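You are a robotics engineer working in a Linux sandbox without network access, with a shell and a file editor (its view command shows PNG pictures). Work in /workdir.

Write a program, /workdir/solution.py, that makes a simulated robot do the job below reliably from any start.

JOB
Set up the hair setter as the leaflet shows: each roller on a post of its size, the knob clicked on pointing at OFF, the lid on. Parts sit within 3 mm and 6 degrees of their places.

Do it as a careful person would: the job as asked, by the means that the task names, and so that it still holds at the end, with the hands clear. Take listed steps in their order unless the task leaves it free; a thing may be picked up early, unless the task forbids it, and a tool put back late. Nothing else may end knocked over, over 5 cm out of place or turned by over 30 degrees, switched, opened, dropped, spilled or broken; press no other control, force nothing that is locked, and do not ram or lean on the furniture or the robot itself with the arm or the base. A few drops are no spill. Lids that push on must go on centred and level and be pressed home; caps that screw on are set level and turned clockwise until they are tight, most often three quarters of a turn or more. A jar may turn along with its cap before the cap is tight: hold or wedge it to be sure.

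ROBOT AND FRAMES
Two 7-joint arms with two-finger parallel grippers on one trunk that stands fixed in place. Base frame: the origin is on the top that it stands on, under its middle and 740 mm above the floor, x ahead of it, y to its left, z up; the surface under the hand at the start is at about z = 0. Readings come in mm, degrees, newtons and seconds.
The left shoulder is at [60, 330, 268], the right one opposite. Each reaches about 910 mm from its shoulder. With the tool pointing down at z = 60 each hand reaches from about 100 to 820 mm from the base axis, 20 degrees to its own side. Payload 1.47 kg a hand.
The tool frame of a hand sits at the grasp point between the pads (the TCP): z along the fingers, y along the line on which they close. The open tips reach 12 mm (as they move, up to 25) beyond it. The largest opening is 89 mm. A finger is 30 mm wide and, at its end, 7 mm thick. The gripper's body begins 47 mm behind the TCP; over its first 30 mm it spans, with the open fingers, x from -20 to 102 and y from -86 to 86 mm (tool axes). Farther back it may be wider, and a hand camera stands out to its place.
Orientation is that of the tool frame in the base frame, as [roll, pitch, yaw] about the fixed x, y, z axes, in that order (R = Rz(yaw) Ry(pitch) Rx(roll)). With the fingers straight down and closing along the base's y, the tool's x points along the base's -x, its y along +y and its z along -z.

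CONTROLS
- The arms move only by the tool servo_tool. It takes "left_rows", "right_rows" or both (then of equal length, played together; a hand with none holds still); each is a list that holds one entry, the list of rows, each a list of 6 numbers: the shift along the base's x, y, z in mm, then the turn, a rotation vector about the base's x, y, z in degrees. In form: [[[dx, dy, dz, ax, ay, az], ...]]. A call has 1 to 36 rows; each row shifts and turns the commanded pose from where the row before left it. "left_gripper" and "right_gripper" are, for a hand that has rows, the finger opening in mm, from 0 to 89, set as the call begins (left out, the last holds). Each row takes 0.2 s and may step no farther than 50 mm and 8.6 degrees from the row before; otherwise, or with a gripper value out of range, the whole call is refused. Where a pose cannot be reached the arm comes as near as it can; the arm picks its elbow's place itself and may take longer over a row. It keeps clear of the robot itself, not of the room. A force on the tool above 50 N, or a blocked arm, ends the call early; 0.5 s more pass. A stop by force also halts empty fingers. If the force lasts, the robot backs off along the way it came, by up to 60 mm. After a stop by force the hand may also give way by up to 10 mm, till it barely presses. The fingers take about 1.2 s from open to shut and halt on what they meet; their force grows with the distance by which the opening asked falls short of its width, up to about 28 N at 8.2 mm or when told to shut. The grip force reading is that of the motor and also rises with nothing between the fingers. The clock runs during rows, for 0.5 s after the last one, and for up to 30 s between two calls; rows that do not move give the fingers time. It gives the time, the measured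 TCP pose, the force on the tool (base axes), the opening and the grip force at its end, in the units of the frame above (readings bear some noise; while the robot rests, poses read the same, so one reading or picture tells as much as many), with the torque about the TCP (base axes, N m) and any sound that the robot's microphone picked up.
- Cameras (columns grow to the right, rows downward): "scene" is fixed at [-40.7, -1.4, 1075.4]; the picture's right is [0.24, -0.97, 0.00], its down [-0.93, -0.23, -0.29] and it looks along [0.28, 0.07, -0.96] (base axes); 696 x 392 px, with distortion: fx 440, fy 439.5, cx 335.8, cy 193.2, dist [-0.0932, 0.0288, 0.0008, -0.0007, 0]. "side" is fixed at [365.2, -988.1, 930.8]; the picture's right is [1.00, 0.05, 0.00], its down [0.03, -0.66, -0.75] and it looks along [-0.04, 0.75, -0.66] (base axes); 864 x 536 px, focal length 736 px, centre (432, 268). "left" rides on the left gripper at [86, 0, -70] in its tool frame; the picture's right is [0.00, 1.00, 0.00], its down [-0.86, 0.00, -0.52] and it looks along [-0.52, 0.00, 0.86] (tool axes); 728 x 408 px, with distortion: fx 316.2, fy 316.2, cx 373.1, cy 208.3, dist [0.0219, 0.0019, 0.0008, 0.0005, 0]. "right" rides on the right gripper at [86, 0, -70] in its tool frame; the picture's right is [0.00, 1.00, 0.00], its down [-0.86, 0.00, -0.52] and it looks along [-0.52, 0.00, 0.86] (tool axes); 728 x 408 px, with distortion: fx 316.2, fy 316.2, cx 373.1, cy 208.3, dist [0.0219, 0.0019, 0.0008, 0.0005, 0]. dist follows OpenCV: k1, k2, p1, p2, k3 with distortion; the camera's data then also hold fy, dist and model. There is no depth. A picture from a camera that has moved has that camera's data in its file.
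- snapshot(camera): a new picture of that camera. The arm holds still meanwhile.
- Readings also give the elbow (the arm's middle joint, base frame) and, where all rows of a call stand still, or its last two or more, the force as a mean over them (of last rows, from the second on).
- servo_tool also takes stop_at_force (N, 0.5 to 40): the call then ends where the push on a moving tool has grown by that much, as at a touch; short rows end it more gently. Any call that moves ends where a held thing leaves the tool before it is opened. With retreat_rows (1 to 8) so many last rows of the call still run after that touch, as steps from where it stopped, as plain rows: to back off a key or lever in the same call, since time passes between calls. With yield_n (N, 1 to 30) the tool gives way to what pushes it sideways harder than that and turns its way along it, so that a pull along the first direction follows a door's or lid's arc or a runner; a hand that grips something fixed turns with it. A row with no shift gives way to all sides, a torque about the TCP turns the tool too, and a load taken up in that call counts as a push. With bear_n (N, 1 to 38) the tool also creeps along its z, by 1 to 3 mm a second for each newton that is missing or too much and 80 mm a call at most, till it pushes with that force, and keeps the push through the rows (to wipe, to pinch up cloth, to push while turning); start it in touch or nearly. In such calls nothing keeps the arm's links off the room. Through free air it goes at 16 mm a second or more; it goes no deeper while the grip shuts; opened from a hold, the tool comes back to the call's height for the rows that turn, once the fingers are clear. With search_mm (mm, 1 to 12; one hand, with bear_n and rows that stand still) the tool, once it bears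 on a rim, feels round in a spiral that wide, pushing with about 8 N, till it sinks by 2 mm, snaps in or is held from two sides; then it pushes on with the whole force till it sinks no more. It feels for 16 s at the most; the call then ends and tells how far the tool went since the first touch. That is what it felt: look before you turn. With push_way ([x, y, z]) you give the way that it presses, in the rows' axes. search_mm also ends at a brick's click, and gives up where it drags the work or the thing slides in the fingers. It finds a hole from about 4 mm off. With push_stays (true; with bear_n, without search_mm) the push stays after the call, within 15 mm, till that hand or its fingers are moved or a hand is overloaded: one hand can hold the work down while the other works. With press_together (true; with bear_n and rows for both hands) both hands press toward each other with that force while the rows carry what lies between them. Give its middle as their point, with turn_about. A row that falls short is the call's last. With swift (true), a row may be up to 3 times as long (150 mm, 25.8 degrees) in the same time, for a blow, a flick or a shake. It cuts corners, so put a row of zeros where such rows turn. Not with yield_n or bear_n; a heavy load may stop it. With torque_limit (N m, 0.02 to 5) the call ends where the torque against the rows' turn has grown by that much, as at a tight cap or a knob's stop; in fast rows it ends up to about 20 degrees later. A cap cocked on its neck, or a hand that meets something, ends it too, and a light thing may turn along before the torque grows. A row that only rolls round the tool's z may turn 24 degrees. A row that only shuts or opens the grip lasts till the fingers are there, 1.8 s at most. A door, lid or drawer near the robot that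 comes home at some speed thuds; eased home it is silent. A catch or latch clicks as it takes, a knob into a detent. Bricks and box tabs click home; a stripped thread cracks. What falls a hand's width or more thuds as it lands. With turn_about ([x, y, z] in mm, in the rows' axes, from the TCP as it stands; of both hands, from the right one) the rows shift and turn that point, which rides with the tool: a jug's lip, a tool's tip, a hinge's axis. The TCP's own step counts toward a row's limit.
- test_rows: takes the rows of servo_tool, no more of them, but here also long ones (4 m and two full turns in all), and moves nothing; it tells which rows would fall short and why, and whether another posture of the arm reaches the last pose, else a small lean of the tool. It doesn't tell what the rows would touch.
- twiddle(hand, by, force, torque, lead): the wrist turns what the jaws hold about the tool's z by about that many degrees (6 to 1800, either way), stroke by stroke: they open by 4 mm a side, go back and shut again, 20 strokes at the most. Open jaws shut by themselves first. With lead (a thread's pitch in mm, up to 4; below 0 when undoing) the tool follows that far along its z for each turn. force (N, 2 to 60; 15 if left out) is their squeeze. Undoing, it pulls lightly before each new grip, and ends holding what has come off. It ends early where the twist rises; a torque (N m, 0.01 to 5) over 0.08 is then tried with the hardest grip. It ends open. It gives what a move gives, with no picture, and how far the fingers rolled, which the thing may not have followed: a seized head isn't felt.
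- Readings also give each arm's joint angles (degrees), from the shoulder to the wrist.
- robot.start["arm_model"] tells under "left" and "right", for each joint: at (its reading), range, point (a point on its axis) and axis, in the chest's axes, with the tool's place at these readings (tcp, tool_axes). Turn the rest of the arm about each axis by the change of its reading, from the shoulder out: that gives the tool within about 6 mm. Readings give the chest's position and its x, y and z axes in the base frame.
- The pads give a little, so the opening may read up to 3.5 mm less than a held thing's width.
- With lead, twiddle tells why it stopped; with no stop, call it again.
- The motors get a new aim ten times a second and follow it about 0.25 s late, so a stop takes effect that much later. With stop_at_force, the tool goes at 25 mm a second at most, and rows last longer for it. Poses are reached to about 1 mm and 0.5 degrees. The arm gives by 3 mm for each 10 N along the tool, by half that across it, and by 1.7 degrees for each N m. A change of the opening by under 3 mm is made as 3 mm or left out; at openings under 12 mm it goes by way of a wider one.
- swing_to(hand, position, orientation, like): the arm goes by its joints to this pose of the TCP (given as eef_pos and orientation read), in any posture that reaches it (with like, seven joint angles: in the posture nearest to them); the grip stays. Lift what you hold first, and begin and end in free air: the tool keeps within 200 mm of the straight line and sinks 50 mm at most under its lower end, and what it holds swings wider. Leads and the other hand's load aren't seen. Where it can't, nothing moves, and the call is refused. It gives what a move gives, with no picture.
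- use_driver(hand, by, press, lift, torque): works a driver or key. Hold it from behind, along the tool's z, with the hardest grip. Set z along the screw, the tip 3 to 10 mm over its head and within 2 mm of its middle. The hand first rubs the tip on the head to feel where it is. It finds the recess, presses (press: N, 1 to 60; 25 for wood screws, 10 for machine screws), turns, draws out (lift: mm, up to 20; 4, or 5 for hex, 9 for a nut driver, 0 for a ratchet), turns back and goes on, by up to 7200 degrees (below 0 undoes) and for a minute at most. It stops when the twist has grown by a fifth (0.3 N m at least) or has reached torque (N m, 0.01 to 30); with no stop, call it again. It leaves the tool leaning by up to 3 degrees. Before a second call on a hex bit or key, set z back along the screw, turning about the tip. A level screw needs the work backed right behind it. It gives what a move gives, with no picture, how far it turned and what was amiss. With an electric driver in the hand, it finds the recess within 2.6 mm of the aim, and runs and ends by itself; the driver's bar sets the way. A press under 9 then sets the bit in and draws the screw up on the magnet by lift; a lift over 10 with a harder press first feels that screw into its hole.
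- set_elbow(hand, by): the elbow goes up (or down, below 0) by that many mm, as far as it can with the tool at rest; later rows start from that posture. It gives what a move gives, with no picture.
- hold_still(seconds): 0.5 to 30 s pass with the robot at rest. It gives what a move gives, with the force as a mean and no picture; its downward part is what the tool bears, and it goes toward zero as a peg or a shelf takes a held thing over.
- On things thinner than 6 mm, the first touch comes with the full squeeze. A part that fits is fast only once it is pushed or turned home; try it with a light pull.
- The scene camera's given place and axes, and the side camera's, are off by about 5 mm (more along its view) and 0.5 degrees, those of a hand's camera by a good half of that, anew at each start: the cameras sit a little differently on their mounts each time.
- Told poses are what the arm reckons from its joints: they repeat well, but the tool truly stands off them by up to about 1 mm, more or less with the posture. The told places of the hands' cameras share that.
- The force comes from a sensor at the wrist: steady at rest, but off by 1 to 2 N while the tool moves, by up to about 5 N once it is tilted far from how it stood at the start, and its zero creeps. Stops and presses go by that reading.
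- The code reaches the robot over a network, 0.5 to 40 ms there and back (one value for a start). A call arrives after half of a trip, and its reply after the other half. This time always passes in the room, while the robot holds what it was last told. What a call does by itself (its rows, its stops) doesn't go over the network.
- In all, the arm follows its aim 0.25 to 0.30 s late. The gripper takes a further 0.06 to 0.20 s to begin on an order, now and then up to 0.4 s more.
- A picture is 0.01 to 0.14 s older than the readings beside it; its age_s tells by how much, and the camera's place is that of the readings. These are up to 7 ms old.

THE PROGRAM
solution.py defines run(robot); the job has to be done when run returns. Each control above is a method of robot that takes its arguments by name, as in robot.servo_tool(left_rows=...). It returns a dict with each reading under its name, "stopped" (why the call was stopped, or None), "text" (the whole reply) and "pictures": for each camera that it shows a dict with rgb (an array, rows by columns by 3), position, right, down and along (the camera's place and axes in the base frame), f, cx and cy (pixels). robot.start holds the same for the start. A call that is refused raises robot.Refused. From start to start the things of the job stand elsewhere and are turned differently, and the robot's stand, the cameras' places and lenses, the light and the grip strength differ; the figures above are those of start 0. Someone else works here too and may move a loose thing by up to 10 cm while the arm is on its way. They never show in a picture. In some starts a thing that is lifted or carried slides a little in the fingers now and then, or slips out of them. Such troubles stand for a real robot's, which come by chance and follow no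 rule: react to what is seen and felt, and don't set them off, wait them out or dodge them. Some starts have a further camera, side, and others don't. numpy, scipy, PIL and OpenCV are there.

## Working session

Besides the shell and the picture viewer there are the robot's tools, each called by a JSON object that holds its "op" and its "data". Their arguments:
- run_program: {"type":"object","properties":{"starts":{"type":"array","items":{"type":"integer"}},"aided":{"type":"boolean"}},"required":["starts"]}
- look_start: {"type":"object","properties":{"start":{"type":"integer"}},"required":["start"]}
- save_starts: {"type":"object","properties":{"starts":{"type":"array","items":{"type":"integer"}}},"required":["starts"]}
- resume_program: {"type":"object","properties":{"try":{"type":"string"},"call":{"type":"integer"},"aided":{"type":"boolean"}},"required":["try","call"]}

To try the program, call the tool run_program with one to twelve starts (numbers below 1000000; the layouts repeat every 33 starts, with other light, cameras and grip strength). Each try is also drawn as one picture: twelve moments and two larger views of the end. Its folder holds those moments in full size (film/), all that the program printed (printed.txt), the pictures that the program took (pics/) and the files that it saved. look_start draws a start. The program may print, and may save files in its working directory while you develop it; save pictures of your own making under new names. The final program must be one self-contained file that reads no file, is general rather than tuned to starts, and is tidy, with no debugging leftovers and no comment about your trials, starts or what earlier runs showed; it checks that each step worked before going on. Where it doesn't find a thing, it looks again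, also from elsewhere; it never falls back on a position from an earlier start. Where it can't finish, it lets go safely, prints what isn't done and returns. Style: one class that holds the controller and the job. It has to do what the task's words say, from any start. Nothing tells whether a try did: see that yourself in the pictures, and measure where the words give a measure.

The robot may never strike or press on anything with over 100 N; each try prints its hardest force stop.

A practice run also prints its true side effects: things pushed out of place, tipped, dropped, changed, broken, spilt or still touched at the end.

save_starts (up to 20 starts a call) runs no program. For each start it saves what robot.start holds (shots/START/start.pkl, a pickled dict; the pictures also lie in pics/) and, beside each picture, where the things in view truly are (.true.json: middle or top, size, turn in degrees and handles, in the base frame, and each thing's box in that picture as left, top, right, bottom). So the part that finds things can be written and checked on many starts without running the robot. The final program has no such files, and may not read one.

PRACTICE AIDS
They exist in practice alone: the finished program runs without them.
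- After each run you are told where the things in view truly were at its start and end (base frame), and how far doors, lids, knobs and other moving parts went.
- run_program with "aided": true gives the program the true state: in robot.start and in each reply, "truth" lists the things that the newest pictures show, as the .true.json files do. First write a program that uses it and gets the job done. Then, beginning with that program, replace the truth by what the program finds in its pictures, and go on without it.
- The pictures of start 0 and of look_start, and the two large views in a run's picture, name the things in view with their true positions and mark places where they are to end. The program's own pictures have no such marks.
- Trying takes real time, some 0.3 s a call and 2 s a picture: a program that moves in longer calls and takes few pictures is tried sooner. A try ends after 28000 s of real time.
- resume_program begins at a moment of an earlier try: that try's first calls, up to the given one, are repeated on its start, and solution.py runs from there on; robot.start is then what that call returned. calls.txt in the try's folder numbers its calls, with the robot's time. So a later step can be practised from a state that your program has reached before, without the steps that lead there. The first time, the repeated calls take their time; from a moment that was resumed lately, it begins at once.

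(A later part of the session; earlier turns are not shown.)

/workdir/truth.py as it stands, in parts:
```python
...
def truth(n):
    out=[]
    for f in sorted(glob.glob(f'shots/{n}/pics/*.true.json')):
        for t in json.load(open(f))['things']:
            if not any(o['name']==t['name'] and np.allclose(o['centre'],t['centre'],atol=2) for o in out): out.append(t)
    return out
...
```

```bash
cd /workdir && cat src/d_fit.py
```

```text
# ---------------------------------------------------------------- fitting shapes to edges
#
# An edge point is a row of twelve numbers: its place, the way along the edge, the way out of the shape, and the
# weights of a view's three channels whose sum drops by about 1 on that way out.


def edge_points(points, along, out, contrast):
    return np.concatenate(np.broadcast_arrays(points, along, out, np.array(contrast, float)), -1)


def line_edges(start, end, spacing, out, contrast):
    start, end = np.array(start, float), np.array(end, float)
    return edge_points(np.linspace(start, end, int(length(end - start) / spacing) + 2), end - start, out, contrast)


def ring_edges(radius, z, count, contrast, x=0., y=0.):
    out = circle(1, 0, count)
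    return edge_points(circle(radius, z, count, x, y), np.cross(UP, out), out, contrast)


def frame_edges(half_x, half_y, z, spacing, contrast):
    points, out = rectangle(half_x, half_y, z, spacing)
    return edge_points(points, np.cross(UP, out), out, contrast)


def grazing_normals(eye, radius):
    """A circle's two normals at which the lines of sight from the eye graze it."""
    aside = np.arccos(min(1, radius / max(length(eye), 1e-6)))
    angles = np.arctan2(eye[1], eye[0]) + np.array([aside, -aside])
    return np.stack([np.cos(angles), np.sin(angles)], 1) if aside > .3 else []


def cylinder_edges(eye, radius, low, high, contrast, spacing=3.):
    """The outline of an upright cylinder as the eye sees it."""
    found = []
    for z, end_shows in ((low, eye[2] < low), (high, eye[2] > high)):
        ring = ring_edges(radius, z, int(2 * np.pi * radius / spacing), contrast)
        found.append(ring[(ring[:, 6:8] @ eye[:2] > radius) != end_shows])
    for x, y in grazing_normals(eye[:2], radius):
        found.append(line_edges((radius * x, radius * y, low + 1), (radius * x, radius * y, high - 1), 1.5 * spacing,
                                (x, y, 0), contrast))
    return np.concatenate(found)


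def box_edges(eye, low, high, rounding, contrast, spacing=6.):
    """The outline of a box with rounded edges as the eye sees it."""
    corners = np.array([low, high], float) + [[rounding], [-rounding]]
    found = []
    for axis, first, second in product(range(3), (0, 1), (0, 1)):
        across = [(axis + 1) % 3, (axis + 2) % 3]
        corner = corners[(first, second), across]
        for normal in grazing_normals(eye[across] - corner, rounding):
            if (normal * [first - .5, second - .5] >= 0).all():
                ends, out = corners + [[3], [-3]], np.zeros(3)
                ends[:, across], out[across] = corner + rounding * normal, normal
                found.append(line_edges(*ends, spacing, out, contrast))
    return np.concatenate(found)


def in_sight(view, points, solids):
    """Whether no solid stands between the points and the camera."""
    ray = points[:, None] + unit(view.pose[:3, 3] - points)[:, None] * np.geomspace(4, 150, 26)[:, None]
    return (distance(ray, solids, 5) > np.linspace(0, 2, 26)).all(1)


def edge_responses(view, pose, shape, screens, reach):
    """Looks across each edge point of a shape in steps of half a pixel, up to the reach in pixels.

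    Gives the drop at each step, and by how many pixels a shift and turn of the pose moves each point."""
    edges = shape(view, carry(np.linalg.inv(pose), [view.pose[:3, 3]])[0])
    edges = edges[in_sight(view, carry(pose, edges[:, :3]), screens)]
    if not len(edges):
        return np.zeros((0, 4 * reach + 1)), np.zeros((0, 6))
    sight = (carry(pose, edges[:, :3]) - view.pose[:3, 3]) @ pose[:3, :3]
    normal = unit(np.cross(edges[:, 3:6], sight))
    normal *= np.sign((normal * edges[:, 6:9]).sum(1))[:, None]
    pixel = length(sight)[:, None] / view.lens[0, 0]
    steps = np.arange(-reach - 1, reach + 1.1, .5)[:, None]
    pixels = project(view, carry(pose, edges[:, None, :3] + (normal * pixel)[:, None] * steps))
    values = np.einsum('nsk,nk->ns', sample(view.channels, pixels), edges[:, 9:])
    free = sample(view.free, pixels) > .99
    drops = (values[:, :-4] - values[:, 4:]) * (free[:, :-4] & free[:, 4:])
    shown = free[:, 2 * reach:2 * reach + 5].all(1)
    return drops[shown], (np.c_[normal, np.radians(np.cross(edges[:, :3], normal))] / pixel)[shown]


def all_responses(views, pose, shape, screens, reach):
    return map(np.concatenate, zip(*[edge_responses(view, pose, shape, screens, reach) for view in views]))


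def search_level(views, pose, shape, screens, shift, turn):
    """The pose, within a shift along the pose's x and y and a turn about its z, whose edges fit best."""
    reach = 36
    drops, motion = all_responses(views, pose, shape, screens, reach)
    if not len(drops):
        return pose
    scores = cv2.blur(np.tanh(2 * drops).astype(np.float32), (3, 1))
    shifts = np.arange(-shift, shift + .1, 1.)
    steps = np.array(list(product(shifts, shifts, [0], [0], [0], np.arange(-turn, turn + .1, .5))))
    columns = np.clip(np.rint(2 * (steps @ motion.T + reach)).astype(int), 0, 4 * reach)
    return nudged(pose, steps[scores[np.arange(len(scores)), columns].sum(1).argmax()])


def fit_shape(views, guess, shape, screens, spread):
    """Fits a shape's pose to the edges near it. The spread tells how far the guess may be off in its six ways.

    Gives the pose, the share and the number of edge points that fit, and how unsure each of the six numbers is."""
    total, firmness = np.zeros(6), np.diag(1 / np.square(spread))
    for tolerance in (3, 2, 1.4, 1, .8):
        reach = int(2 * tolerance + 2)
        drops, motion = all_responses(views, nudged(guess, total), shape, screens, reach)
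        before, here, after = drops[:, :-2], drops[:, 1:-1], drops[:, 2:]
        offsets = np.arange(.5 - reach, reach, .5) + (after - before) / np.maximum(2 * here - before - after, 1e-6) / 4
        strength = np.tanh(2 * here) * ((here >= before) & (here > after) & (here > .15))
        step, rows = np.zeros(6), np.arange(len(drops))
        for _ in range(4):
            trust = strength / (1 + ((offsets - (motion @ step)[:, None]) / (1.5 * tolerance)) ** 2) ** 2
            best = trust.argmax(1)
            weighted = motion * trust[rows, best][:, None]
            normal = weighted.T @ motion + firmness
            step = np.linalg.solve(normal, weighted.T @ offsets[rows, best] - firmness @ total)
        total += step
    fits = (np.abs(offsets[rows, best] - motion @ step) < 1.2) & (strength[rows, best] > 0)
    return Record(pose=nudged(guess, total), share=fits.sum() / max(len(fits), 1), count=fits.sum(),
                  doubt=np.sqrt(np.linalg.inv(normal).diagonal()))


def setter_shape(view, eye):
    dark, bright = (0, 0, -5), (0, 0, 5)
    found = [frame_edges(*PLATE_HALF, DECK, 3, dark), box_edges(eye, BODY_LOW, BODY_HIGH, ROUNDING, (10, 0, 0)),
             ring_edges(RING_RADII[0], RING_TOP, 30, dark, *RING), frame_edges(*RIM_HALF, RIM, 9, dark),
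             ring_edges(RING_RADII[1], RING_TOP, 30, bright, *RING),
             frame_edges(*np.add(RIM_HALF, WALL), RIM, 9, bright)]
    for k, (x, y, _) in enumerate(np.roll(circle(DIAL_RADIUS, 0, 8, *SHAFT)[::-1], 2, 0)[:7]):
        found.append(ring_edges(1.1 + .1 * k, DECK + .4, 8, dark, x, y))
    for kind, column in product(ROLLERS, POST_COLUMNS):
        ring = ring_edges(PARTS[kind].post_flat, POST_TOP, 12, (-4, 8, 2), column, PARTS[kind].row)
        found.append(ring[(ring[:, 6:9] * unit(eye - ring[:, :3])).sum(1) < -.25])
    return np.concatenate(found)


def finger_shape(view, _):
    """The fingers' outline, in the frame of the hand's camera as it is told."""
    dark = (0, 0, -3)
    lines = [((15, 3, -1.1), (15, 6, -1.1), .5, (1, 0, 1)), ((16, 7, -2), (16, 7, -14), 1.3, (0, 1, 0)),
             ((-14.6, .1, -6), (-14.6, .1, -26), 1.5, (0, -1, 0)), ((-10, .1, -.9), (10, .1, -.9), 1.9, (0, -1, 1)),
             ((8, 13.9, -16), (8, 13.9, -26), 1.3, (0, 1, 0))]
    one = np.concatenate([line_edges(*line, dark) for line in lines])
    one[:, 1:3] += view.opening / 2, tip_reach(view.opening)
    both = np.concatenate([one, one * ([1, -1, 1] * 3 + [1, 1, 1])])
    tool = np.linalg.inv(view.pose) @ view.tool
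    return edge_points(carry(tool, both[:, :3]), both[:, 3:6] @ tool[:3, :3].T, both[:, 6:9] @ tool[:3, :3].T, dark)


def thing_shape(kind):
    part = PARTS[kind]
    hue = np.r_[6 * unit(np.array(HUES[part.colour])), 0]
    radius, top = part.radius - {'knob': .6, 'holder': .1, 'lid': 1.5}.get(kind, .25), part.height - .2

    def shape(_, eye):
        outline = cylinder_edges(eye, radius, 0 if kind == 'knob' else 1, top, hue, 2.)
        brim = ring_edges(radius, top, 30, hue / 2 + (0, 0, 4))
        near = brim[:, 6:8] @ eye[:2] > radius
        if kind in ROLLERS:
            outline[outline[:, 5] != 0, :2] *= 1 - .5 / radius
            marks = [ring_edges(3, top + .3, 20, (0, 0, 2) - hue / 2), brim[near]]
        elif kind == 'holder':
            marks = [ring_edges(22, top, 40, (0, 0, -4))]
        elif kind == 'knob':
            outline[:, 9:] = np.where(outline[:, 2:3] < top, (4, 0, -3), (10, 0, -1))
            marks = [line_edges((2, y, top + .7), (13, y, top + .7), 1, (0, y, 0), (0, 0, 3)) for y in (1.6, -1.6)]
        else:
            outline = box_edges(eye, (-LID_HALF[0], -LID_HALF[1], -.5), (*LID_HALF, LID_TOP), 1.5, (14, 4, -3), 4.)
            foot = ring_edges(14.2, LID_TOP + .7, 40, (6, 0, -2))
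            marks = [ring_edges(radius, top, 30, (6, 0, -1))[~near], foot[foot[:, 6:8] @ unit(eye[:2]) > .3]]
        return np.concatenate([outline] + (marks if eye[2] > part.height else []))
    return shape


def turned_to_mark(views, kind, pose):
    """Turns a knob's pose till its x axis lies on the pointer, and a holder's till its clips stand in a row along y."""
    if kind not in ('knob', 'holder'):
        return pose
    radii, z = (range(4, 13), PARTS[kind].height) if kind == 'knob' else (range(5, 17), CLIP_TOP)
    spokes = np.stack([circle(radius, z, 120) for radius in radii])
    total = 0
    for view in views:
        pixels = project(view, carry(pose, spokes))
        _, blue, light = np.moveaxis(sample(view.channels, pixels), -1, 0)
        beside = np.maximum(np.roll(light, 9, 1), np.roll(light, -9, 1))
        mark = light - beside if kind == 'knob' else light * ramp(blue, 0, .06)
        total = total + (mark * sample(view.free, pixels)).sum(0)
    row = np.degrees(np.angle(-total @ np.exp(np.arange(120) * 1j * np.pi / 30))) / 2
    return pose @ make_pose(axes=rot('z', 3 * total.argmax() if kind == 'knob' else row))


def levelled(pose):
    return make_pose(pose[:3, 3], rot('z', yaw_of(pose)))


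def fit_standing(views, kind, guess, screens, spread=(2, 2, .5, .05, .05, 4)):
    """Fits an upright thing near where it is thought to be."""
    shape = thing_shape(kind)
    guess = turned_to_mark(views, kind, search_level(views, guess, shape, screens, 7, 3 * (kind == 'lid')))
    return fit_shape(views, guess, shape, screens, spread)


def fit_held(view, kind, held):
    """Fits a thing in the fingers, also where it has slid in them."""
    shape, screens, views = thing_shape(kind), finger_solids(view.tool, view.opening), [unmasked(view)]
    best = fit_shape(views, view.tool @ held, shape, screens, (.7, .7, .4, .4, .4, 3))
    if best.share < .72 and kind != 'lid':
        pad = view.tool @ make_pose([0, 0, tip_reach(view.opening) - PAD])
        for x, z, turn in product((0, -4, 4), (0, -4, 4, 8, 12), (0, -8, 8)):
            guess = nudged(pad, [x, 0, z, 0, turn, 0]) @ np.linalg.inv(pad) @ view.tool @ held
            fit = fit_shape(views, turned_to_mark(views, kind, guess), shape, screens, (3, 3, 3, 3, 3, 4))
            if fit.share > best.share + .03:
                best = fit
    return best


def colour_share(views, kind, pose, screens):
    """How much of a thing's top shows its colour; None where it isn't in view."""
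    part = PARTS[kind]
    points = carry(pose, circle(part.radius - (1.5 if kind == 'holder' else 5), part.height, 16))
    shown = seen = 0
    for view in views:
        pixels = project(view, points)
        free = sample(view.free, pixels) * in_sight(view, points, screens)
        shown += sample(view.colours[part.colour], pixels) @ free
        seen += free.sum()
    return shown / seen if seen > 7 else None


def find_things(views, table, screens, counts):
    """Finds up to so many upright things of each kind on the table."""
    things, rest = [], [without(view, screens, 3) for view in views]
    for kind in ROLLERS + ('holder', 'lid', 'knob'):
        found = [Record(kind=kind, pose=pose, score=score)
                 for pose, score in find_standing(views if kind in ROLLERS else rest, kind, table, counts[kind])
                 if score > (.2 if kind == 'holder' else .4)]
        for thing in found if kind == 'lid' else []:
            fits = [fit_shape(views, nudged(thing.pose, [0, 0, 0, 0, 0, yaw]), thing_shape(kind), screens,
                              (4, 4, .5, .05, .05, 4)) for yaw in range(0, 180, 6)]
            thing.pose = levelled(max(fits, key=lambda fit: fit.count).pose)
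        rest = [without(view, [body for thing in found for body in thing_solids(thing)], 4) for view in rest]
        things += found
    for thing in things:
        others = [body for other in things if other is not thing for body in thing_solids(other)]
        thing.fit = fit_standing(views, thing.kind, thing.pose, screens + others)
        thing.pose = thing.fit.pose
    return things


def strangers_near(view, point, table, known):
    """Whether something that is neither the table nor one of the known solids shows near the point."""
    points = ground((point[0] - 110, point[0] + 110), (point[1] - 110, point[1] + 110), 2, 0)
    pixels = project(view, points)
    strange = ((length(sample(view.layers, pixels)[..., :2]) > .22) & (sample(without(view, known, 10).free, pixels) > .99)
               & (distance(points - [0, 0, 25], [table]) < -20))
    return cv2.erode(strange.astype(np.uint8), np.ones((5, 5))).sum() > 12
```

```bash
cd /workdir && cat src/e_plan.py && cat src/f_job.py
```

```text
# ---------------------------------------------------------------- planning

YAWS = np.arange(0, 360, 15)
TILTS = (0, 15, -15, 30, -30, 45, -45, 60, -60)
PAD = 8.
TAKE_PLAY, PUT_PLAY = 14, 6
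CARRY_HEIGHT = 138.
PARKED = np.array([0., -40, 0, 65, 0, 100, 0])
HAND_BODY = hand_spheres(0)[-15:]


def body_spheres(hand, links):
    """Middles and radii of the spheres round an arm and its gripper's body."""
    middles = np.concatenate([arm_spheres(hand, links), carry(links[..., 7, :, :], HAND_BODY[:, :3])], -2)
    return middles, np.r_[ARM_SPHERES[:, 4], HAND_BODY[:, 3]]


def sphere_gaps(tools, spheres, solids):
    """How far spheres that ride on the tool keep from the solids."""
    return (distance(carry(tools, spheres[:, :3]), solids) - spheres[:, 3]).min(-1)


def arm_gaps(space, links):
    """How far the arm keeps from the robot itself, and from all else."""
    middles, radii = body_spheres(space.hand, links)
    link = np.r_[ARM_LINK, np.full(len(HAND_BODY), 7)]

    def some(first, last):
        chosen = (link >= first) & (link <= last)
        return middles[..., chosen, :], radii[chosen]

    def gap(solids, first, last):
        at, size = some(first, last)
        return (distance(at, solids, 130) - size).min(-1)
    own = np.min([gap(TRUNK, 2, 7), gap_between(*some(2, 7), *space.other_arm),
                  gap_between(*some(4, 7), *some(0, 1)), gap_between(*some(7, 7), *some(2, 3))], 0)
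    return own, gap(space.solids, 1, 5)


def grips(thing, tilt):
    """Tool poses in the thing's frame that hold its round part, one for each of the yaws."""
    part = PARTS[thing.kind]
    pad = make_pose([0, 0, part.height - part.depth + PAD], DOWN @ rot('y', tilt))
    grip = pad @ make_pose([0, 0, PAD - tip_reach(2 * part.radius)])
    corners = carry(pad, [[15, 0, PAD], [-15, 0, PAD]])
    grip = shifted(grip, UP * max(0, 4 - corners[:, 2].min()))
    if lean_of(thing.pose) > 50:
        way = np.sign(tilt)
        grip = shifted(grip, [-way * max(0, (way * corners[:, 0]).max() + 2.5 - part.radius), 0, 0])
    return make_pose(axes=rot('z', YAWS)) @ grip


def way_out(goals, height, slanted):
    """Tool poses that lead from goals up to a height, at first straight up or back along the fingers."""
    back = -goals[..., :3, 2] if slanted else UP
    corner = shifted(goals, 60 * back)
    rise = np.maximum(height - corner[..., 2, 3], 10)[..., None] * UP
    return np.stack([shifted(goals, far * back) for far in (0, 10, 20, 35, 60)]
                    + [shifted(corner, share * rise) for share in (.3, .6, 1)], -3)


def approaches(space, paths, spheres, outline):
    """For each path the best posture at its upper end and a cost, or None where arm, hand or load won't pass."""
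    gaps = sphere_gaps(paths, spheres, space.solids + TRUNK)
    moved = outline + (paths[:, 1:] - paths[:, :1])[:, :, None, :3, 3]
    load_gaps = distance(moved, space.solids + TRUNK).min((1, 2))
    trunk_gaps = sphere_gaps(paths, spheres, TRUNK)
    passable = (gaps.min(-1) > .5) & (gaps[:, -1] > 20) & (load_gaps > 0) & (trunk_gaps[:, -1] > 30)
    costs = (3 * np.maximum(9 - gaps.min(-1), 0) + np.maximum(10 - load_gaps, 0)
             + np.maximum(30 - trunk_gaps.min(-1), 0)
             + np.maximum(25 - sphere_gaps(paths, HAND_BODY, space.solids).min(-1), 0))
    found = [(k, *entry) for k in np.flatnonzero(passable) for entry in zip(*postures(space.hand, paths[k, 0]))]
    best = [None] * len(paths)
    if not found:
        return best
    index, joints, aside = map(np.array, zip(*found))
    trails, kept_up = follow(space.hand, joints, np.swapaxes(paths[index][:, (0, 3, 4, 6, 7)], 0, 1))
    own, other = arm_gaps(space, link_poses(space.hand, trails))
    passes = kept_up & (own.min(1) > 8) & (own[:, -1] > 25) & (other.min(1) > 18)
    strain = np.maximum(15 - np.minimum(trails - JOINT_LOW, JOINT_HIGH - trails).min((1, 2)), 0)
    total = (costs[index] + .2 * aside + strain + .5 * np.maximum(55 - trails[..., 3].min(1), 0)
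             + .6 * np.maximum(45 - np.minimum(own, other).min(1), 0))
    for k in np.flatnonzero(passes):
        if best[index[k]] is None or total[k] < best[index[k]].cost:
            best[index[k]] = Record(path=paths[index[k]], joints=trails[k, -1], cost=total[k])
    return best


def visits(space, kind, frame, local_grips, play, may_slant):
    """The best approach for each grip on a thing that has, or is to get, the frame's pose."""
    outline = carry(frame, thing_outline(kind))
    spheres = hand_spheres(2 * PARTS[kind].radius + play)
    height = max(200, CARRY_HEIGHT + local_grips[0, 2, 3])
    ways = [approaches(space, way_out(frame @ local_grips, height, slanted), spheres, outline)
            for slanted in {False, may_slant}]
    return [min(filter(None, pair), key=lambda way: way.cost, default=None) for pair in zip(*ways)]


def swing_time(start, goal):
    return np.abs(goal - start).max(-1) / 45


def swing_is_clear(space, spheres, start, goal):
    links = link_poses(space.hand, np.linspace(start, goal, int(swing_time(start, goal) * 18) + 3))
    own, other = arm_gaps(space, links)
    tools = links[:, 7]
    own = np.min([own, sphere_gaps(tools, spheres, TRUNK),
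                  gap_between(carry(tools, spheres[:, :3]), spheres[:, 3], *space.other_arm)], 0)
    other = np.minimum(other, sphere_gaps(tools, spheres, space.solids))
    return all(gaps.min() > min(wanted, gaps[0] - 2, max(gaps[-1] - 2, 10)) for gaps, wanted in ((own, 40), (other, 22)))


def swing_legs(hand, start, goal):
    """Splits a swing into legs on which the tool neither strays nor sinks much."""
    tcp = link_poses(hand, np.linspace(start, goal, 15))[:, 7, :3, 3]
    if length(tcp - np.linspace(tcp[0], tcp[-1], 15)).max() < 150 and tcp[:, 2].min() > tcp[::14, 2].min() - 30:
        return [goal]
    return swing_legs(hand, start, (start + goal) / 2) + swing_legs(hand, (start + goal) / 2, goal)


def route(space, spheres, start, goal):
    """Postures to swing through, one after the other, or None."""
    if swing_is_clear(space, spheres, start, goal):
        return swing_legs(space.hand, start, goal)
    chance = np.random.default_rng(0)
    vias = start + chance.uniform(-.1, 1.1, (3000, 7)) * (goal - start) + chance.normal(0, 20, (3000, 7))
    links, ends = link_poses(space.hand, vias), link_poses(space.hand, [start, goal])
    sound = (in_range(vias) & (links[:, 7, 2, 2] < ends[:, 7, 2, 2].max() + .15) & (links[:, 7, 2, 3] > 200)
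             & (links[:, 3, 2, 3] > np.minimum(links[:, 7, 2, 3] + 20, 520)) & (vias[:, 5] > 20) & (vias[:, 3] > 45))
    vias = vias[sound]
    for via in vias[np.argsort(length(vias - start) + length(goal - vias) - .3 * links[sound, 7, 2, 3])][:300:2]:
        if swing_is_clear(space, spheres, start, via) and swing_is_clear(space, spheres, goal, via):
            return swing_legs(space.hand, start, via) + swing_legs(space.hand, via, goal)
    return None


def plan_transfer(spaces, thing, targets, period):
    """The cheapest way for one hand to take the thing and put it at one of the targets, or None."""
    best = Record(cost=np.inf)
    for tilt, space in product(TILTS, spaces):
        toll = space.toll + abs(tilt) * (.6 + abs(tilt) / 75)
        if toll + 15 > best.cost:
            continue
        local = grips(thing, tilt)
        takes = visits(space, thing.kind, thing.pose, local, TAKE_PLAY, tilt != 0)
        for target in targets:
            if toll + min([take.cost for take in takes if take], default=np.inf) + 12 >= best.cost:
                break
            puts = visits(space, thing.kind, target, local, PUT_PLAY, False)
            for (i, take), (j, put) in product(enumerate(takes), enumerate(puts)):
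                if take and put and (YAWS[i] - YAWS[j]) % period == 0:
                    cost = (toll + take.cost + put.cost + 2 * swing_time(space.joints, take.joints)
                            + 3 * swing_time(take.joints, put.joints))
                    if cost < best.cost:
                        best = Record(cost=cost, hand=space.hand, take=take, put=put, target=target, grip=local[i],
                                      tilt=tilt)
    return best if best.cost < np.inf else None


# ---------------------------------------------------------------- the job

CAMERA_IN_TOOL = make_pose([85.5, 0, -70.5], rot('y', -31) @ rot('z', 90))
UNKNOWN_ROOM = [solid(np.eye(4), (0, 900), (-900, 900), (-50, 110)), solid(np.eye(4), (520, 900), (-900, 900), (0, 280))]


class HairSetterJob:
    """Holds what is known of the table, moves the arms and works through the leaflet."""

    def __init__(self, robot):
        self.robot, self.state = robot, robot.start
        self.mounts, self.tones = {}, {}
        self.table = self.leaflet = self.setter = self.load = None
        self.things = []

    # ------------------------------------------------------------ readings and moves

    def call(self, control, **arguments):
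        """Uses a control, keeps its readings and tells why it was stopped, if it was."""
        self.state = getattr(self.robot, control)(**arguments)
        return self.state['stopped']

    def tool(self, hand):
        axes = Rotation.from_euler('xyz', self.state[hand + '_orientation'], degrees=True).as_matrix()
        return make_pose(self.state[hand + '_eef_pos'], axes)

    def joints(self, hand):
        return np.array(self.state[hand + '_joint angles']) * joint_signs(hand)

    def opening(self, hand):
        return self.state[hand + '_opening']

    def rows(self, hand, goals, pace):
        rows = []
        for start, goal in zip([self.tool(hand), *goals], goals):
            step = step_between(start, goal)
            count = int(max(length(step[:3]) / pace, length(step[3:]) / 8)) + 1
            rows += [(step / count).tolist()] * count
        return rows

    def move(self, hand, goals, pace=35, rest=0, opening=None, **limits):
        """Goes in straight lines through the tool poses, then rests for so many rows."""
        if opening is not None:
            limits[hand + '_gripper'] = float(opening)
        return self.call('servo_tool', **{hand + '_rows': [self.rows(hand, goals, pace) + [[0.] * 6] * rest]}, **limits)

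    def set_fingers(self, hand, opening):
        self.move(hand, [], rest=2, opening=opening)

    def travel(self, hand, goal):
        """Swings the arm to a posture, round all that is known. Tells whether there was a way."""
        spheres = hand_spheres(self.opening(hand))
        if self.load and self.load.hand == hand:
            outline = carry(self.load.held, thing_outline(self.load.thing.kind))
            spheres = np.r_[spheres, np.c_[outline, np.ones(len(outline))]]
        legs = route(self.space(hand), spheres, self.joints(hand), goal)
        for joints in legs or []:
            if swing_time(self.joints(hand), joints) > .01:
                tool = link_poses(hand, joints)[7]
                angles = Rotation.from_matrix(tool[:3, :3]).as_euler('xyz', degrees=True)
                if self.call('swing_to', hand=hand, position=tool[:3, 3].tolist(), orientation=angles.tolist(),
                             like=(joints * joint_signs(hand)).tolist()):
                    raise RuntimeError('the arm was stopped on its way')
        return legs is not None

    # ------------------------------------------------------------ what stands where

    def solids(self, but=None):
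        """All that is not the robot, its load or that one thing."""
        if self.setter is None:
            return UNKNOWN_ROOM
        depth, width, _ = self.table.half
        walls = [solid(self.table.pose, (depth, depth + 200), (-2000, 2000), (0, 1500)),
                 solid(self.table.pose, (-2000, 2000), (width + 40, width + 200), (0, 1500)),
                 solid(np.eye(4), (-2000, 2000), (-2000, 2000), (-100, 0))]
        return walls + leaflet_solids(self.leaflet) + setter_solids(self.setter) + self.thing_solids(but)

    def thing_solids(self, but=None):
        held = self.load and self.load.thing
        return [body for thing in self.things if thing is not but and thing is not held for body in thing_solids(thing)]

    def space(self, hand, but=None, other_parked=False):
        """What planning needs to know for one arm."""
        other = HANDS[hand == 'left']
        links = link_poses(other, PARKED if other_parked else self.joints(other))
        middles, radii = body_spheres(other, links)
        fingers = carry(links[7], [[0, 30, -15], [0, -30, -15]])
        return Record(hand=hand, joints=self.joints(hand), solids=self.solids(but),
                      other_arm=(np.r_[middles, fingers], np.r_[radii, 45, 45]),
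                      toll=4 * swing_time(self.joints(other), PARKED))

    # ------------------------------------------------------------ looking

    def look(self, camera):
        view = make_view(camera, self.robot.snapshot(camera=camera)['pictures'][camera])
        view.pose = view.pose @ self.mounts.get(camera, np.eye(4))
        for hand in HANDS:
            spheres = hand_spheres(self.opening(hand))
            hide_spheres(view, arm_spheres(hand, link_poses(hand, self.joints(hand))), ARM_SPHERES[:, 4] + 8)
            hide_spheres(view, carry(self.tool(hand), spheres[:, :3]), spheres[:, 3] + (1.5 if hand == camera else 10))
        if camera in HANDS:
            view.tool, view.opening = self.tool(camera), self.opening(camera)
        view = without(view, TRUNK[:-1], 4)
        if self.load:
            self.load.thing.pose = self.tool(self.load.hand) @ self.load.held
            view = without(view, thing_solids(self.load.thing)[:1], 2)
        if camera not in self.tones:
            self.tones[camera] = table_tone(view)
        sort_colours(view, self.tones[camera])
        return view

    def look_down(self, hand, x, y):
        """Two pictures from high over a point, with the fingers open and nearly shut; none if there is no way."""
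        camera = make_pose([x, y, 620], rot('z', 90) @ DOWN)
        if not any(self.travel(hand, joints) for joints in postures(hand, camera @ np.linalg.inv(CAMERA_IN_TOOL))[0][:2]):
            return []
        views = []
        for opening in (89, 16):
            self.set_fingers(hand, opening)
            views.append(self.look(hand))
        if hand not in self.mounts:
            self.calibrate(hand, views)
        return views

    def calibrate(self, hand, views):
        """Finds how the camera truly sits on its mount, from where it sees the fingers."""
        told, bare, spread = views[0].pose, [unmasked(view) for view in views], (6, 6, 6, .2, .2, .4)
        pose = search_level(bare[1:], told, finger_shape, [], 11, 0)
        for some in (bare[1:], bare):
            pose = fit_shape(some, make_pose(pose[:3, 3], told[:3, :3]), finger_shape, [], spread).pose
        self.mounts[hand] = np.linalg.inv(pose) @ told
        for view in views:
            view.pose = view.pose @ self.mounts[hand]

    def survey(self):
        views = [view for hand in HANDS for view in self.look_down(hand, 300, 250 * SIDE[hand])]
        self.table, (self.leaflet, _) = find_table(views), find_leaflet(views)
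        views = [without(view, leaflet_solids(self.leaflet), 0) for view in views]
        self.setter = find_setter(views)[0]
        self.setter = self.fit_setter(views, 9).pose
        self.things = find_things(views, self.table, setter_solids(self.setter), {kind: PARTS[kind].count for kind in ORDER})

    def fit_setter(self, views, shift):
        screens = setter_solids(self.setter)[1:] + self.thing_solids()
        level = make_pose(self.setter[:3, 3] * [1, 1, 0], rot('z', yaw_of(self.setter)))
        guess = search_level(views, level, setter_shape, screens, shift, shift // 3)
        return fit_shape(views, guess, setter_shape, screens, (2, 2, 1, .3, .3, 1))

    def fit_thing(self, views, thing):
        return fit_standing(views, thing, setter_solids(self.setter) + self.thing_solids(thing))

    def fit_load(self, view):
        hand, thing = self.load.hand, self.load.thing
        return fit_held(view, thing.kind, self.load.held)

    # ------------------------------------------------------------ taking and putting

    def take(self, thing, plan):
        hand, path, part = plan.hand, plan.take.path, PARTS[thing.kind]
        planned = thing.pose
        self.travel(HANDS[hand == 'left'], PARKED)
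        self.set_fingers(hand, 2 * part.radius + TAKE_PLAY)
        self.travel(hand, plan.take.joints)
        for stops in (path[-1:], path[4:2:-1]):
            self.move(hand, shifted(stops, (thing.pose - planned)[:3, 3]), rest=1)
            thing.pose = self.fit_thing([self.look(hand)], thing).pose
        path = shifted(path, (thing.pose - planned)[:3, 3])
        self.move(hand, path[(3, 0),], stop_at_force=4)
        self.set_fingers(hand, 2 * part.radius - 10)
        self.load = Record(hand=hand, thing=thing, held=np.linalg.inv(self.tool(hand)) @ thing.pose)
        self.look(hand)
        self.move(hand, path[(4, 7),], rest=1)
        self.look(hand)

    def put(self, place):
        hand, thing = self.load.hand, self.load.thing
        part = PARTS[thing.kind]
        turns = make_pose(axes=rot('z', YAWS[YAWS % part.period == 0]))
        ways = visits(self.space(hand), thing.kind, self.setter @ place, turns @ np.linalg.inv(self.load.held), PUT_PLAY, False)
        way, turn = min([pair for pair in zip(ways, turns) if pair[0]],
                        key=lambda pair: pair[0].cost + 3 * swing_time(self.joints(hand), pair[0].joints))
        self.travel(hand, way.joints)

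        def goal(height):
            level = make_pose((self.setter @ place)[:3, 3], rot('z', yaw_of(self.setter @ place)))
            return shifted(level @ turn @ np.linalg.inv(self.load.held), UP * height)
        for stops in ([], [70 if thing.kind in ROLLERS + ('lid',) else 30]):
            self.move(hand, [goal(height) for height in stops], rest=1)
            self.setter = self.fit_setter([self.look(hand)], 4).pose
        self.seat(hand, thing, goal)
        self.set_fingers(hand, 2 * part.radius + PUT_PLAY)
        self.load, thing.pose = None, self.setter @ place
        self.move(hand, [shifted(self.tool(hand), UP * 35), way.path[-1]], rest=1)
        self.look(hand)
```

```bash
cd /workdir && cat rec.py logs.py dv.py && cat ex_tail.py && cat ex2_tail.py && cat fake.py && cat t7.py
```

```text
import pickle as _pk, time as _tm
class Rec:
    def __init__(s,r):
        s._r=r; s.Refused=r.Refused; s.start=r.start; s.log=[('start',{},s._slim(r.start),0)]; s.t0=_tm.time(); s.truth=r.start.get('truth')
    def _slim(s,v):
        v=dict(v); v['pictures']={k:{a:(cv2.imencode('.png',b)[1] if a=='rgb' else b) for a,b in p.items()} for k,p in v.get('pictures',{}).items() if k!='side'}
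        return v
    def __getattr__(s,n):
        def f(**kw):
            try: v=getattr(s._r,n)(**kw)
            except s.Refused as e:
                s.log.append((n,kw,{'refused':str(e)},_tm.time()-s.t0)); raise
            s.truth=v.get('truth',s.truth)
            s.log.append((n,kw,s._slim(v),_tm.time()-s.t0)); return v
        return f
    def note(s,tag,**kw): s.log.append(('note',dict(kw,tag=tag),{},_tm.time()-s.t0))
    def save(s): _pk.dump(s.log,open('log.pkl','wb'))
import pickle,cv2,glob
def log(d):
    L=pickle.load(open(glob.glob(f'/workdir/runs/{d}*/log.pkl')[0],'rb'))
    for e in L:
        for p in e[2].get('pictures',{}).values(): p['rgb']=cv2.imdecode(p['rgb'],1)
    return L
from core import *
import core,pickle
from mont import mont
np.set_printoptions(precision=2,suppress=True,linewidth=200)
def tpose(t):
    R=rot('z',t['yaw']); c=np.array(t['centre'],float); c[2]=t['foot_top_z'][0]
    P=make_pose(c,R)
    return P@make_pose([-36,0,0]) if 'base' in t['name'] else P
KIND={'large roller':'large','medium roller':'medium','small roller':'small','clip holder':'holder','setter lid':'lid','heat knob':'knob'}
def overlay(v,items,z=2,box=None,gain=1.4):
    im=cv2.resize(np.clip(v.rgb[:,:,::-1]*gain,0,255).astype(np.uint8),None,fx=z,fy=z,interpolation=cv2.INTER_CUBIC); al=[]
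    for pose,shape,screens in items:
        e=shape(v,carry(np.linalg.inv(pose),[v.pose[:3,3]])[0]); P=carry(pose,e[:,:3]); ok=in_sight(v,P,screens); uv=project(v,P)
        ok&=sample(v.free,uv)>.99
        for p in uv[ok]: cv2.circle(im,tuple(((p+.5)*z*16-8).astype(int)),14,(0,0,255),-1,cv2.LINE_AA,4); al.append(p)
    if box is not None and al:
        c=((np.min(al,0)+np.max(al,0))/2*z).astype(int); x=int(np.clip(c[0]-box[0]//2,0,im.shape[1]-box[0])); y=int(np.clip(c[1]-box[1]//2,0,im.shape[0]-box[1])); im=im[y:y+box[1],x:x+box[0]]
    return im
CAM=make_pose([86,0,-70],Rotation.from_matrix(np.array([[0,1,0],[-0.8572,0,-0.515],[-0.515,0,0.8572]]).T).as_matrix())
from logs import log
class Replay:
    """rebuilds the views of a logged run"""
    def __init__(s,L): s.start=L[0][2]
    def snapshot(s,camera): return s.pic
def replay(d,keep=None):
    L=log(d); r=Replay(L); j=HairSetterJob(r); out=[]; tr=L[0][2].get('truth')
    for i,(n,a,v,_) in enumerate(L):
        tr=v.get('truth',tr)
        if n=='snapshot' and keep is not None and i not in keep and len(out)>=4: continue
        if n=='snapshot': r.pic=v; w=j.look(a['camera']); w.i=i; w.truth=tr; w.state=j.state; out.append(w)
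        elif 'left_eef_pos' in v: j.state=v
    return L,out,j
def resid(v,pose,shape,screens,z=4,box=(130,170),gain=1.6):
    e=shape(v,carry(np.linalg.inv(pose),[v.pose[:3,3]])[0]); P=carry(pose,e[:,:3]); ok=in_sight(v,P,screens)&(sample(v.free,project(v,P))>.99); e=e[ok]; uv=project(v,P[ok])
    c=((uv.min(0)+uv.max(0))/2-np.array(box)/2).astype(int).clip(0,[728-box[0],408-box[1]])
    im=cv2.resize(np.clip(v.rgb[c[1]:c[1]+box[1],c[0]:c[0]+box[0],::-1]*gain,0,255).astype(np.uint8),None,fx=z,fy=z,interpolation=cv2.INTER_CUBIC)
    d,_=edge_responses(unmasked(v),pose,lambda *a:e,[],3)
    for p,r in zip(uv,d):
        o=(r.argmax()-6)/2; col=(255,255,255) if r.max()<.15 else (0,255,0) if abs(o)<1 else (0,0,255) if o>0 else (255,100,0)
        cv2.circle(im,tuple(((p-c+.5)*z*16-8).astype(int)),24,col,-1,cv2.LINE_AA,4)
    return im
class Ex(HairSetterJob):
    def rep(s,h,tag,g=None):
        L=s.state; t=s.load.thing if s.load else None
        tt=min([x for x in s.robot.truth if t.kind in x['name']],key=lambda x:length(np.array(x['centre'])-L[h+'_eef_pos']),default={}) if t else {}
        print('  ',tag,'' if g is None else step_between(g,s.tool(h))[:3].round(1),'F',L[h+'_wrist_force'],'op',L[h+'_opening'],L[h+'_grip_force'],(L['stopped'] or '')[:25],{k:v for k,v in L.items() if 'sound' in k or 'heard' in k},tt.get('centre'),tt.get('yaw'),tt.get('tilt'))
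    def seat(s,h,thing,goal):
        off=np.r_[s.offs.pop(0),0]; s.rep(h,'pre',goal(0))
        g=lambda z:shifted(goal(z),off)
        s.move(h,[g(s.tool(h)[2,3]-goal(0)[2,3]-8),g(-4)],stop_at_force=5); s.rep(h,'down %s'%off[:2],goal(0))
        if s.tool(h)[2,3]-goal(0)[2,3]>1.5 or thing.kind=='lid':
            s.look(h)
            s.move(h,[],rest=5,bear_n=20 if thing.kind in('knob','lid') else 10,**({} if thing.kind=='lid' else dict(search_mm=5,push_way=[0,0,-1]))); s.rep(h,'search',goal(0)); print('     ',[l for l in s.state['text'].split('\n') if not l.startswith(('left','right','chest','t:'))])
        s.look(h)
def run(robot):
    robot=Rec(robot); j=Ex(robot)
    j.offs=[(0,0),(1.5,0),(0,3),(-4.5,0),(0,0),(2,0),(0,0),(2,0),(0,-3.5),(0,0),(0,0),(0,0)]
    try:
        for h in HANDS: j.move(h,[shifted(j.tool(h),UP*(420-j.tool(h)[2,3]))])
        j.survey()
        for kind in ORDER:
            free=places(kind)
            for t in [t for t in j.things if t.kind==kind][:{'medium':2,'small':3}.get(kind,4)]:
                T=[j.setter@p for p in free]
                p=plan_transfer([j.space(h,t,True) for h in HANDS],t,T,PARTS[kind].period); k=[x is p.target for x in T].index(True)
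                print(kind,t.pose[:2,3].round(),p.hand,p.tilt,j.state['t'])
                j.take(t,p); j.put(free.pop(k))
    finally: robot.save()
def run(robot):
    robot=Rec(robot); j=HairSetterJob(robot); h='left'
    def rep(tag):
        L=j.state; tt=[x for x in robot.truth if 'knob' in x['name']][0]
        print(tag,L['t'],L[h+'_eef_pos'],L[h+'_orientation'],'F',L[h+'_wrist_force'],L[h+'_torque'][2],tt['centre'],tt['yaw'],[l[:70] for l in L['text'].split('\n') if not l.startswith(('left','right','chest','t:','head'))])
    T=j.tool(h); j.move(h,[shifted(T,UP*-12)],stop_at_force=10,yield_n=2); rep('yield down'); T=j.tool(h)
    j.move(h,[T@make_pose([0,0,-1],rot('z',-14))],rest=1); rep('turn')
    j.set_fingers(h,36); rep('open'); j.move(h,[shifted(T,UP*22)]); j.set_fingers(h,0); rep('shut')
    j.move(h,[shifted(T,UP*5)],stop_at_force=4); rep('touch')
    j.move(h,[],rest=12,bear_n=20,yield_n=3,push_way=[0,0,-1]); rep('y20')
    j.move(h,[],rest=12,bear_n=38,yield_n=3,push_way=[0,0,-1]); rep('y38')
    j.move(h,[],rest=12,bear_n=38,push_way=[0,0,-1]); rep('38')
    j.move(h,[shifted(T,UP*22)]); j.set_fingers(h,40); j.move(h,[T]); j.set_fingers(h,20); rep('grip')
    j.move(h,[T@make_pose([0,0,0],rot('z',6))],torque_limit=.15); rep('turn')
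from dv import *; from truth import *
import time,sys
ROOMS=pickle.load(open('tmp/rooms.pkl','rb'))
ROOMS[2]=(make_pose([520,-280,0]),solid(np.eye(4),(-60,750),(-930,430),(-50,0))); ROOMS[21]=(make_pose([520,240,0]),solid(np.eye(4),(-60,730),(-410,940),(-50,0)))
class Fake:
    def __init__(s,n): s.start=start(n); s.s=dict(s.start); s.s['stopped']=None; s.t=0; s.n=0
    def put(s,h,q):
        T=link_poses(h,q)[7]; s.s[h+'_joint angles']=q*joint_signs(h); s.s[h+'_eef_pos']=T[:3,3]; s.s[h+'_orientation']=Rotation.from_matrix(T[:3,:3]).as_euler('xyz',degrees=True); return dict(s.s)
    def swing_to(s,hand,position,orientation,like):
        s.t+=swing_time(np.array(like),np.array(s.s[hand+'_joint angles']))+.5; s.n+=1; return s.put(hand,np.array(like)*joint_signs(hand))
    def servo_tool(s,**k):
        for h in HANDS:
            if h+'_gripper' in k: s.s[h+'_opening']=k[h+'_gripper']
            for r in k.get(h+'_rows',[[]])[0]:
                q=np.array(s.s[h+'_joint angles'])*joint_signs(h); T=link_poses(h,q)[7]; T=make_pose(T[:3,3]+r[:3],Rotation.from_rotvec(r[3:],degrees=True).as_matrix()@T[:3,:3]); s.put(h,follow(h,q[None],[T])[0][0,0])
        return dict(s.s)
def world(j,n):
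    tr=truth(n); j.leaflet,j.table=ROOMS[n]; j.setter=[tpose(t) for t in tr if 'base' in t['name']][0]
    j.things=[Record(kind=KIND[t['name']],pose=tpose(t),home=False) for t in tr if t['name'] in KIND]
if __name__=='__main__':
  np.set_printoptions(precision=0)
  for n in map(int,sys.argv[1:]):
    r=Fake(n); j=HairSetterJob(r); t0=time.time(); out=[]
    for h in HANDS: j.move(h,[shifted(j.tool(h),UP*(420-j.tool(h)[2,3]))])
    ok=[j.travel(h,postures(h,make_pose([300,250*SIDE[h],620],rot('z',90)@DOWN)@np.linalg.inv(CAMERA_IN_TOOL))[0][0]) for h in HANDS*2]
    if not all(ok): out.append(f'survey {ok}')
    world(j,n)
    for kind in ORDER:
        free=[j.setter@p for p in places(kind)]
        for t in [t for t in j.things if t.kind==kind]:
            p=plan_transfer([j.space(h,t,True) for h in HANDS],t,free,PARTS[kind].period)
            if p is None: out.append(f'NONE {kind} {t.pose[:2,3]}'); t.pose=free.pop(); continue
            j.set_fingers(p.hand,2*PARTS[kind].radius+14)
            a=j.travel(HANDS[p.hand=='left'],PARKED); b=j.travel(p.hand,p.take.joints); j.load=Record(hand=p.hand,thing=t,held=np.linalg.inv(p.grip)); c=j.travel(p.hand,p.put.joints); j.load=None
            if p.cost>60 or not(a and b and c): out.append(f'{kind}{t.pose[:2,3]} {p.hand[0]} t{p.tilt} c{p.take.cost:.0f}+{p.put.cost:.0f}'+('' if a and b and c else f' ROUTE{a,b,c}'))
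            t.pose=p.target; free=[f for f in free if f is not p.target]
    print(n,len(j.things),f'cpu {time.time()-t0:.0f} swings {r.n} {r.t:.0f}s','; '.join(out),flush=True)
from dv import *; from truth import *
import sys,time
for d in sys.argv[1:]:
    L,W,j=replay(d); n=int(d.split('start')[1]); V=W[:4]; t0=time.time()
    for k,h in enumerate(HANDS): j.calibrate(h,V[2*k:2*k+2])
    j.look_down=lambda h,x,y:[v for v in V if v.camera==h]
    j.survey(); tr=truth(n%33); print(d,step_between(tpose(tr[[('base' in t['name']) for t in tr].index(True)]),j.setter),'%.1fs'%(time.time()-t0)); out=[]
    for t in j.things:
        T=min([tpose(x) for x in tr if KIND.get(x['name'])==t.kind],key=lambda T:length((T-t.pose)[:3,3])); e=step_between(T,t.pose)
        out.append(f'{t.kind[:2]} {length(e[:2]):.1f} {t.score:.2f} {t.fit.share:.2f}'+('' if t.kind in ROLLERS else f' yaw {e[5]:.1f}'))
    print('  '+' | '.join(out))
```

```bash
cd /workdir && cat truth.py mont.py && ls runs runs/009_start41 && OMP_NUM_THREADS=1 python -c "
from truth import *
import collections
for n in range(0,40,3):
    tr=truth(n); print(n, dict(collections.Counter(t['name'] for t in tr)))
print(truth(0)[0])
"
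```

```text
import json,glob,pickle,numpy as np
def truth(n):
    out=[]
    for f in sorted(glob.glob(f'shots/{n}/pics/*.true.json')):
        for t in json.load(open(f))['things']:
            if not any(o['name']==t['name'] and np.allclose(o['centre'],t['centre'],atol=2) for o in out): out.append(t)
    return out
def start(n): return pickle.load(open(f'shots/{n}/start.pkl','rb'))
import pickle,sys,cv2,numpy as np
def mont(ims,cols):
    h=max(i.shape[0] for i in ims); w=max(i.shape[1] for i in ims)
    rows=(len(ims)+cols-1)//cols
    M=np.zeros((rows*h,cols*w,3),np.uint8)
    for k,i in enumerate(ims):
        M[(k//cols)*h:(k//cols)*h+i.shape[0],(k%cols)*w:(k%cols)*w+i.shape[1]]=i
    return M
if __name__=='__main__':
    cam=sys.argv[1]; out=sys.argv[2]; cols=int(sys.argv[3])
    ims=[]
    for n in sys.argv[4:]:
        s=pickle.load(open(f'shots/{n}/start.pkl','rb'))
        if cam not in s['pictures']: print(n,'no',cam); continue
        im=s['pictures'][cam]['rgb'][:,:,::-1].copy()
        cv2.putText(im,n,(5,20),0,0.7,(0,255,255),2)
        ims.append(im)
    cv2.imwrite(out,mont(ims,cols))
runs:
003_start0
004_start0
005_start38
005_start39
005_start42
005_start43
005_start53
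005_start54
005_start59
005_start62
006_start0
007_start0
008_start0
008_start41
008_start46
008_start48
009_start41
010_start41
011_start41

runs/009_start41:
calls.txt
film
film.png
log.pkl
pics
printed.txt
solution.py
0 {'hair setter base': 1, 'large roller': 4, 'medium roller': 4, 'small roller': 4, 'clip holder': 1, 'setter lid': 1, 'heat knob': 1}
3 {'hair setter base': 1, 'large roller': 4, 'medium roller': 4, 'small roller': 4, 'clip holder': 1, 'setter lid': 1, 'heat knob': 1}
6 {'hair setter base': 1, 'large roller': 4, 'medium roller': 4, 'small roller': 4, 'clip holder': 1, 'setter lid': 1, 'heat knob': 1}
9 {'hair setter base': 1, 'large roller': 4, 'medium roller': 4, 'small roller': 4, 'clip holder': 1, 'setter lid': 1, 'heat knob': 1}
12 {'hair setter base': 1, 'large roller': 4, 'medium roller': 4, 'small roller': 4, 'clip holder': 1, 'setter lid': 1, 'heat knob': 1}
15 {'hair setter base': 1, 'large roller': 4, 'medium roller': 4, 'small roller': 4, 'clip holder': 1, 'setter lid': 1, 'heat knob': 1}
18 {'hair setter base': 1, 'large roller': 4, 'medium roller': 4, 'small roller': 4, 'clip holder': 1, 'setter lid': 1, 'heat knob': 1}
21 {'hair setter base': 1, 'large roller': 4, 'medium roller': 4, 'small roller': 4, 'clip holder': 1, 'setter lid': 1, 'heat knob': 1}
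24 {'hair setter base': 1, 'large roller': 4, 'medium roller': 4, 'small roller': 4, 'clip holder': 1, 'setter lid': 1, 'heat knob': 1}
27 {'hair setter base': 1, 'large roller': 4, 'medium roller': 4, 'small roller': 4, 'clip holder': 1, 'setter lid': 1, 'heat knob': 1}
30 {'hair setter base': 1, 'large roller': 4, 'medium roller': 4, 'small roller': 4, 'clip holder': 1, 'setter lid': 1, 'heat knob': 1}
33 {'hair setter base': 1, 'large roller': 4, 'medium roller': 4, 'small roller': 4, 'clip holder': 1, 'setter lid': 1, 'heat knob': 1}
36 {'hair setter base': 1, 'large roller': 4, 'medium roller': 4, 'small roller': 4, 'clip holder': 1, 'setter lid': 1, 'heat knob': 1}
39 {'hair setter base': 1, 'large roller': 4, 'medium roller': 4, 'small roller': 4, 'clip holder': 1, 'setter lid': 1, 'heat knob': 1}
{'name': 'hair setter base', 'centre': [342.0, -48.0, 46.0], 'size': [285.0, 172.0, 92.0], 'yaw': -91.0, 'tilt': 0, 'foot_top_z': [0.0, 92.0], 'box': [-11, -7, 231, 148]}
```

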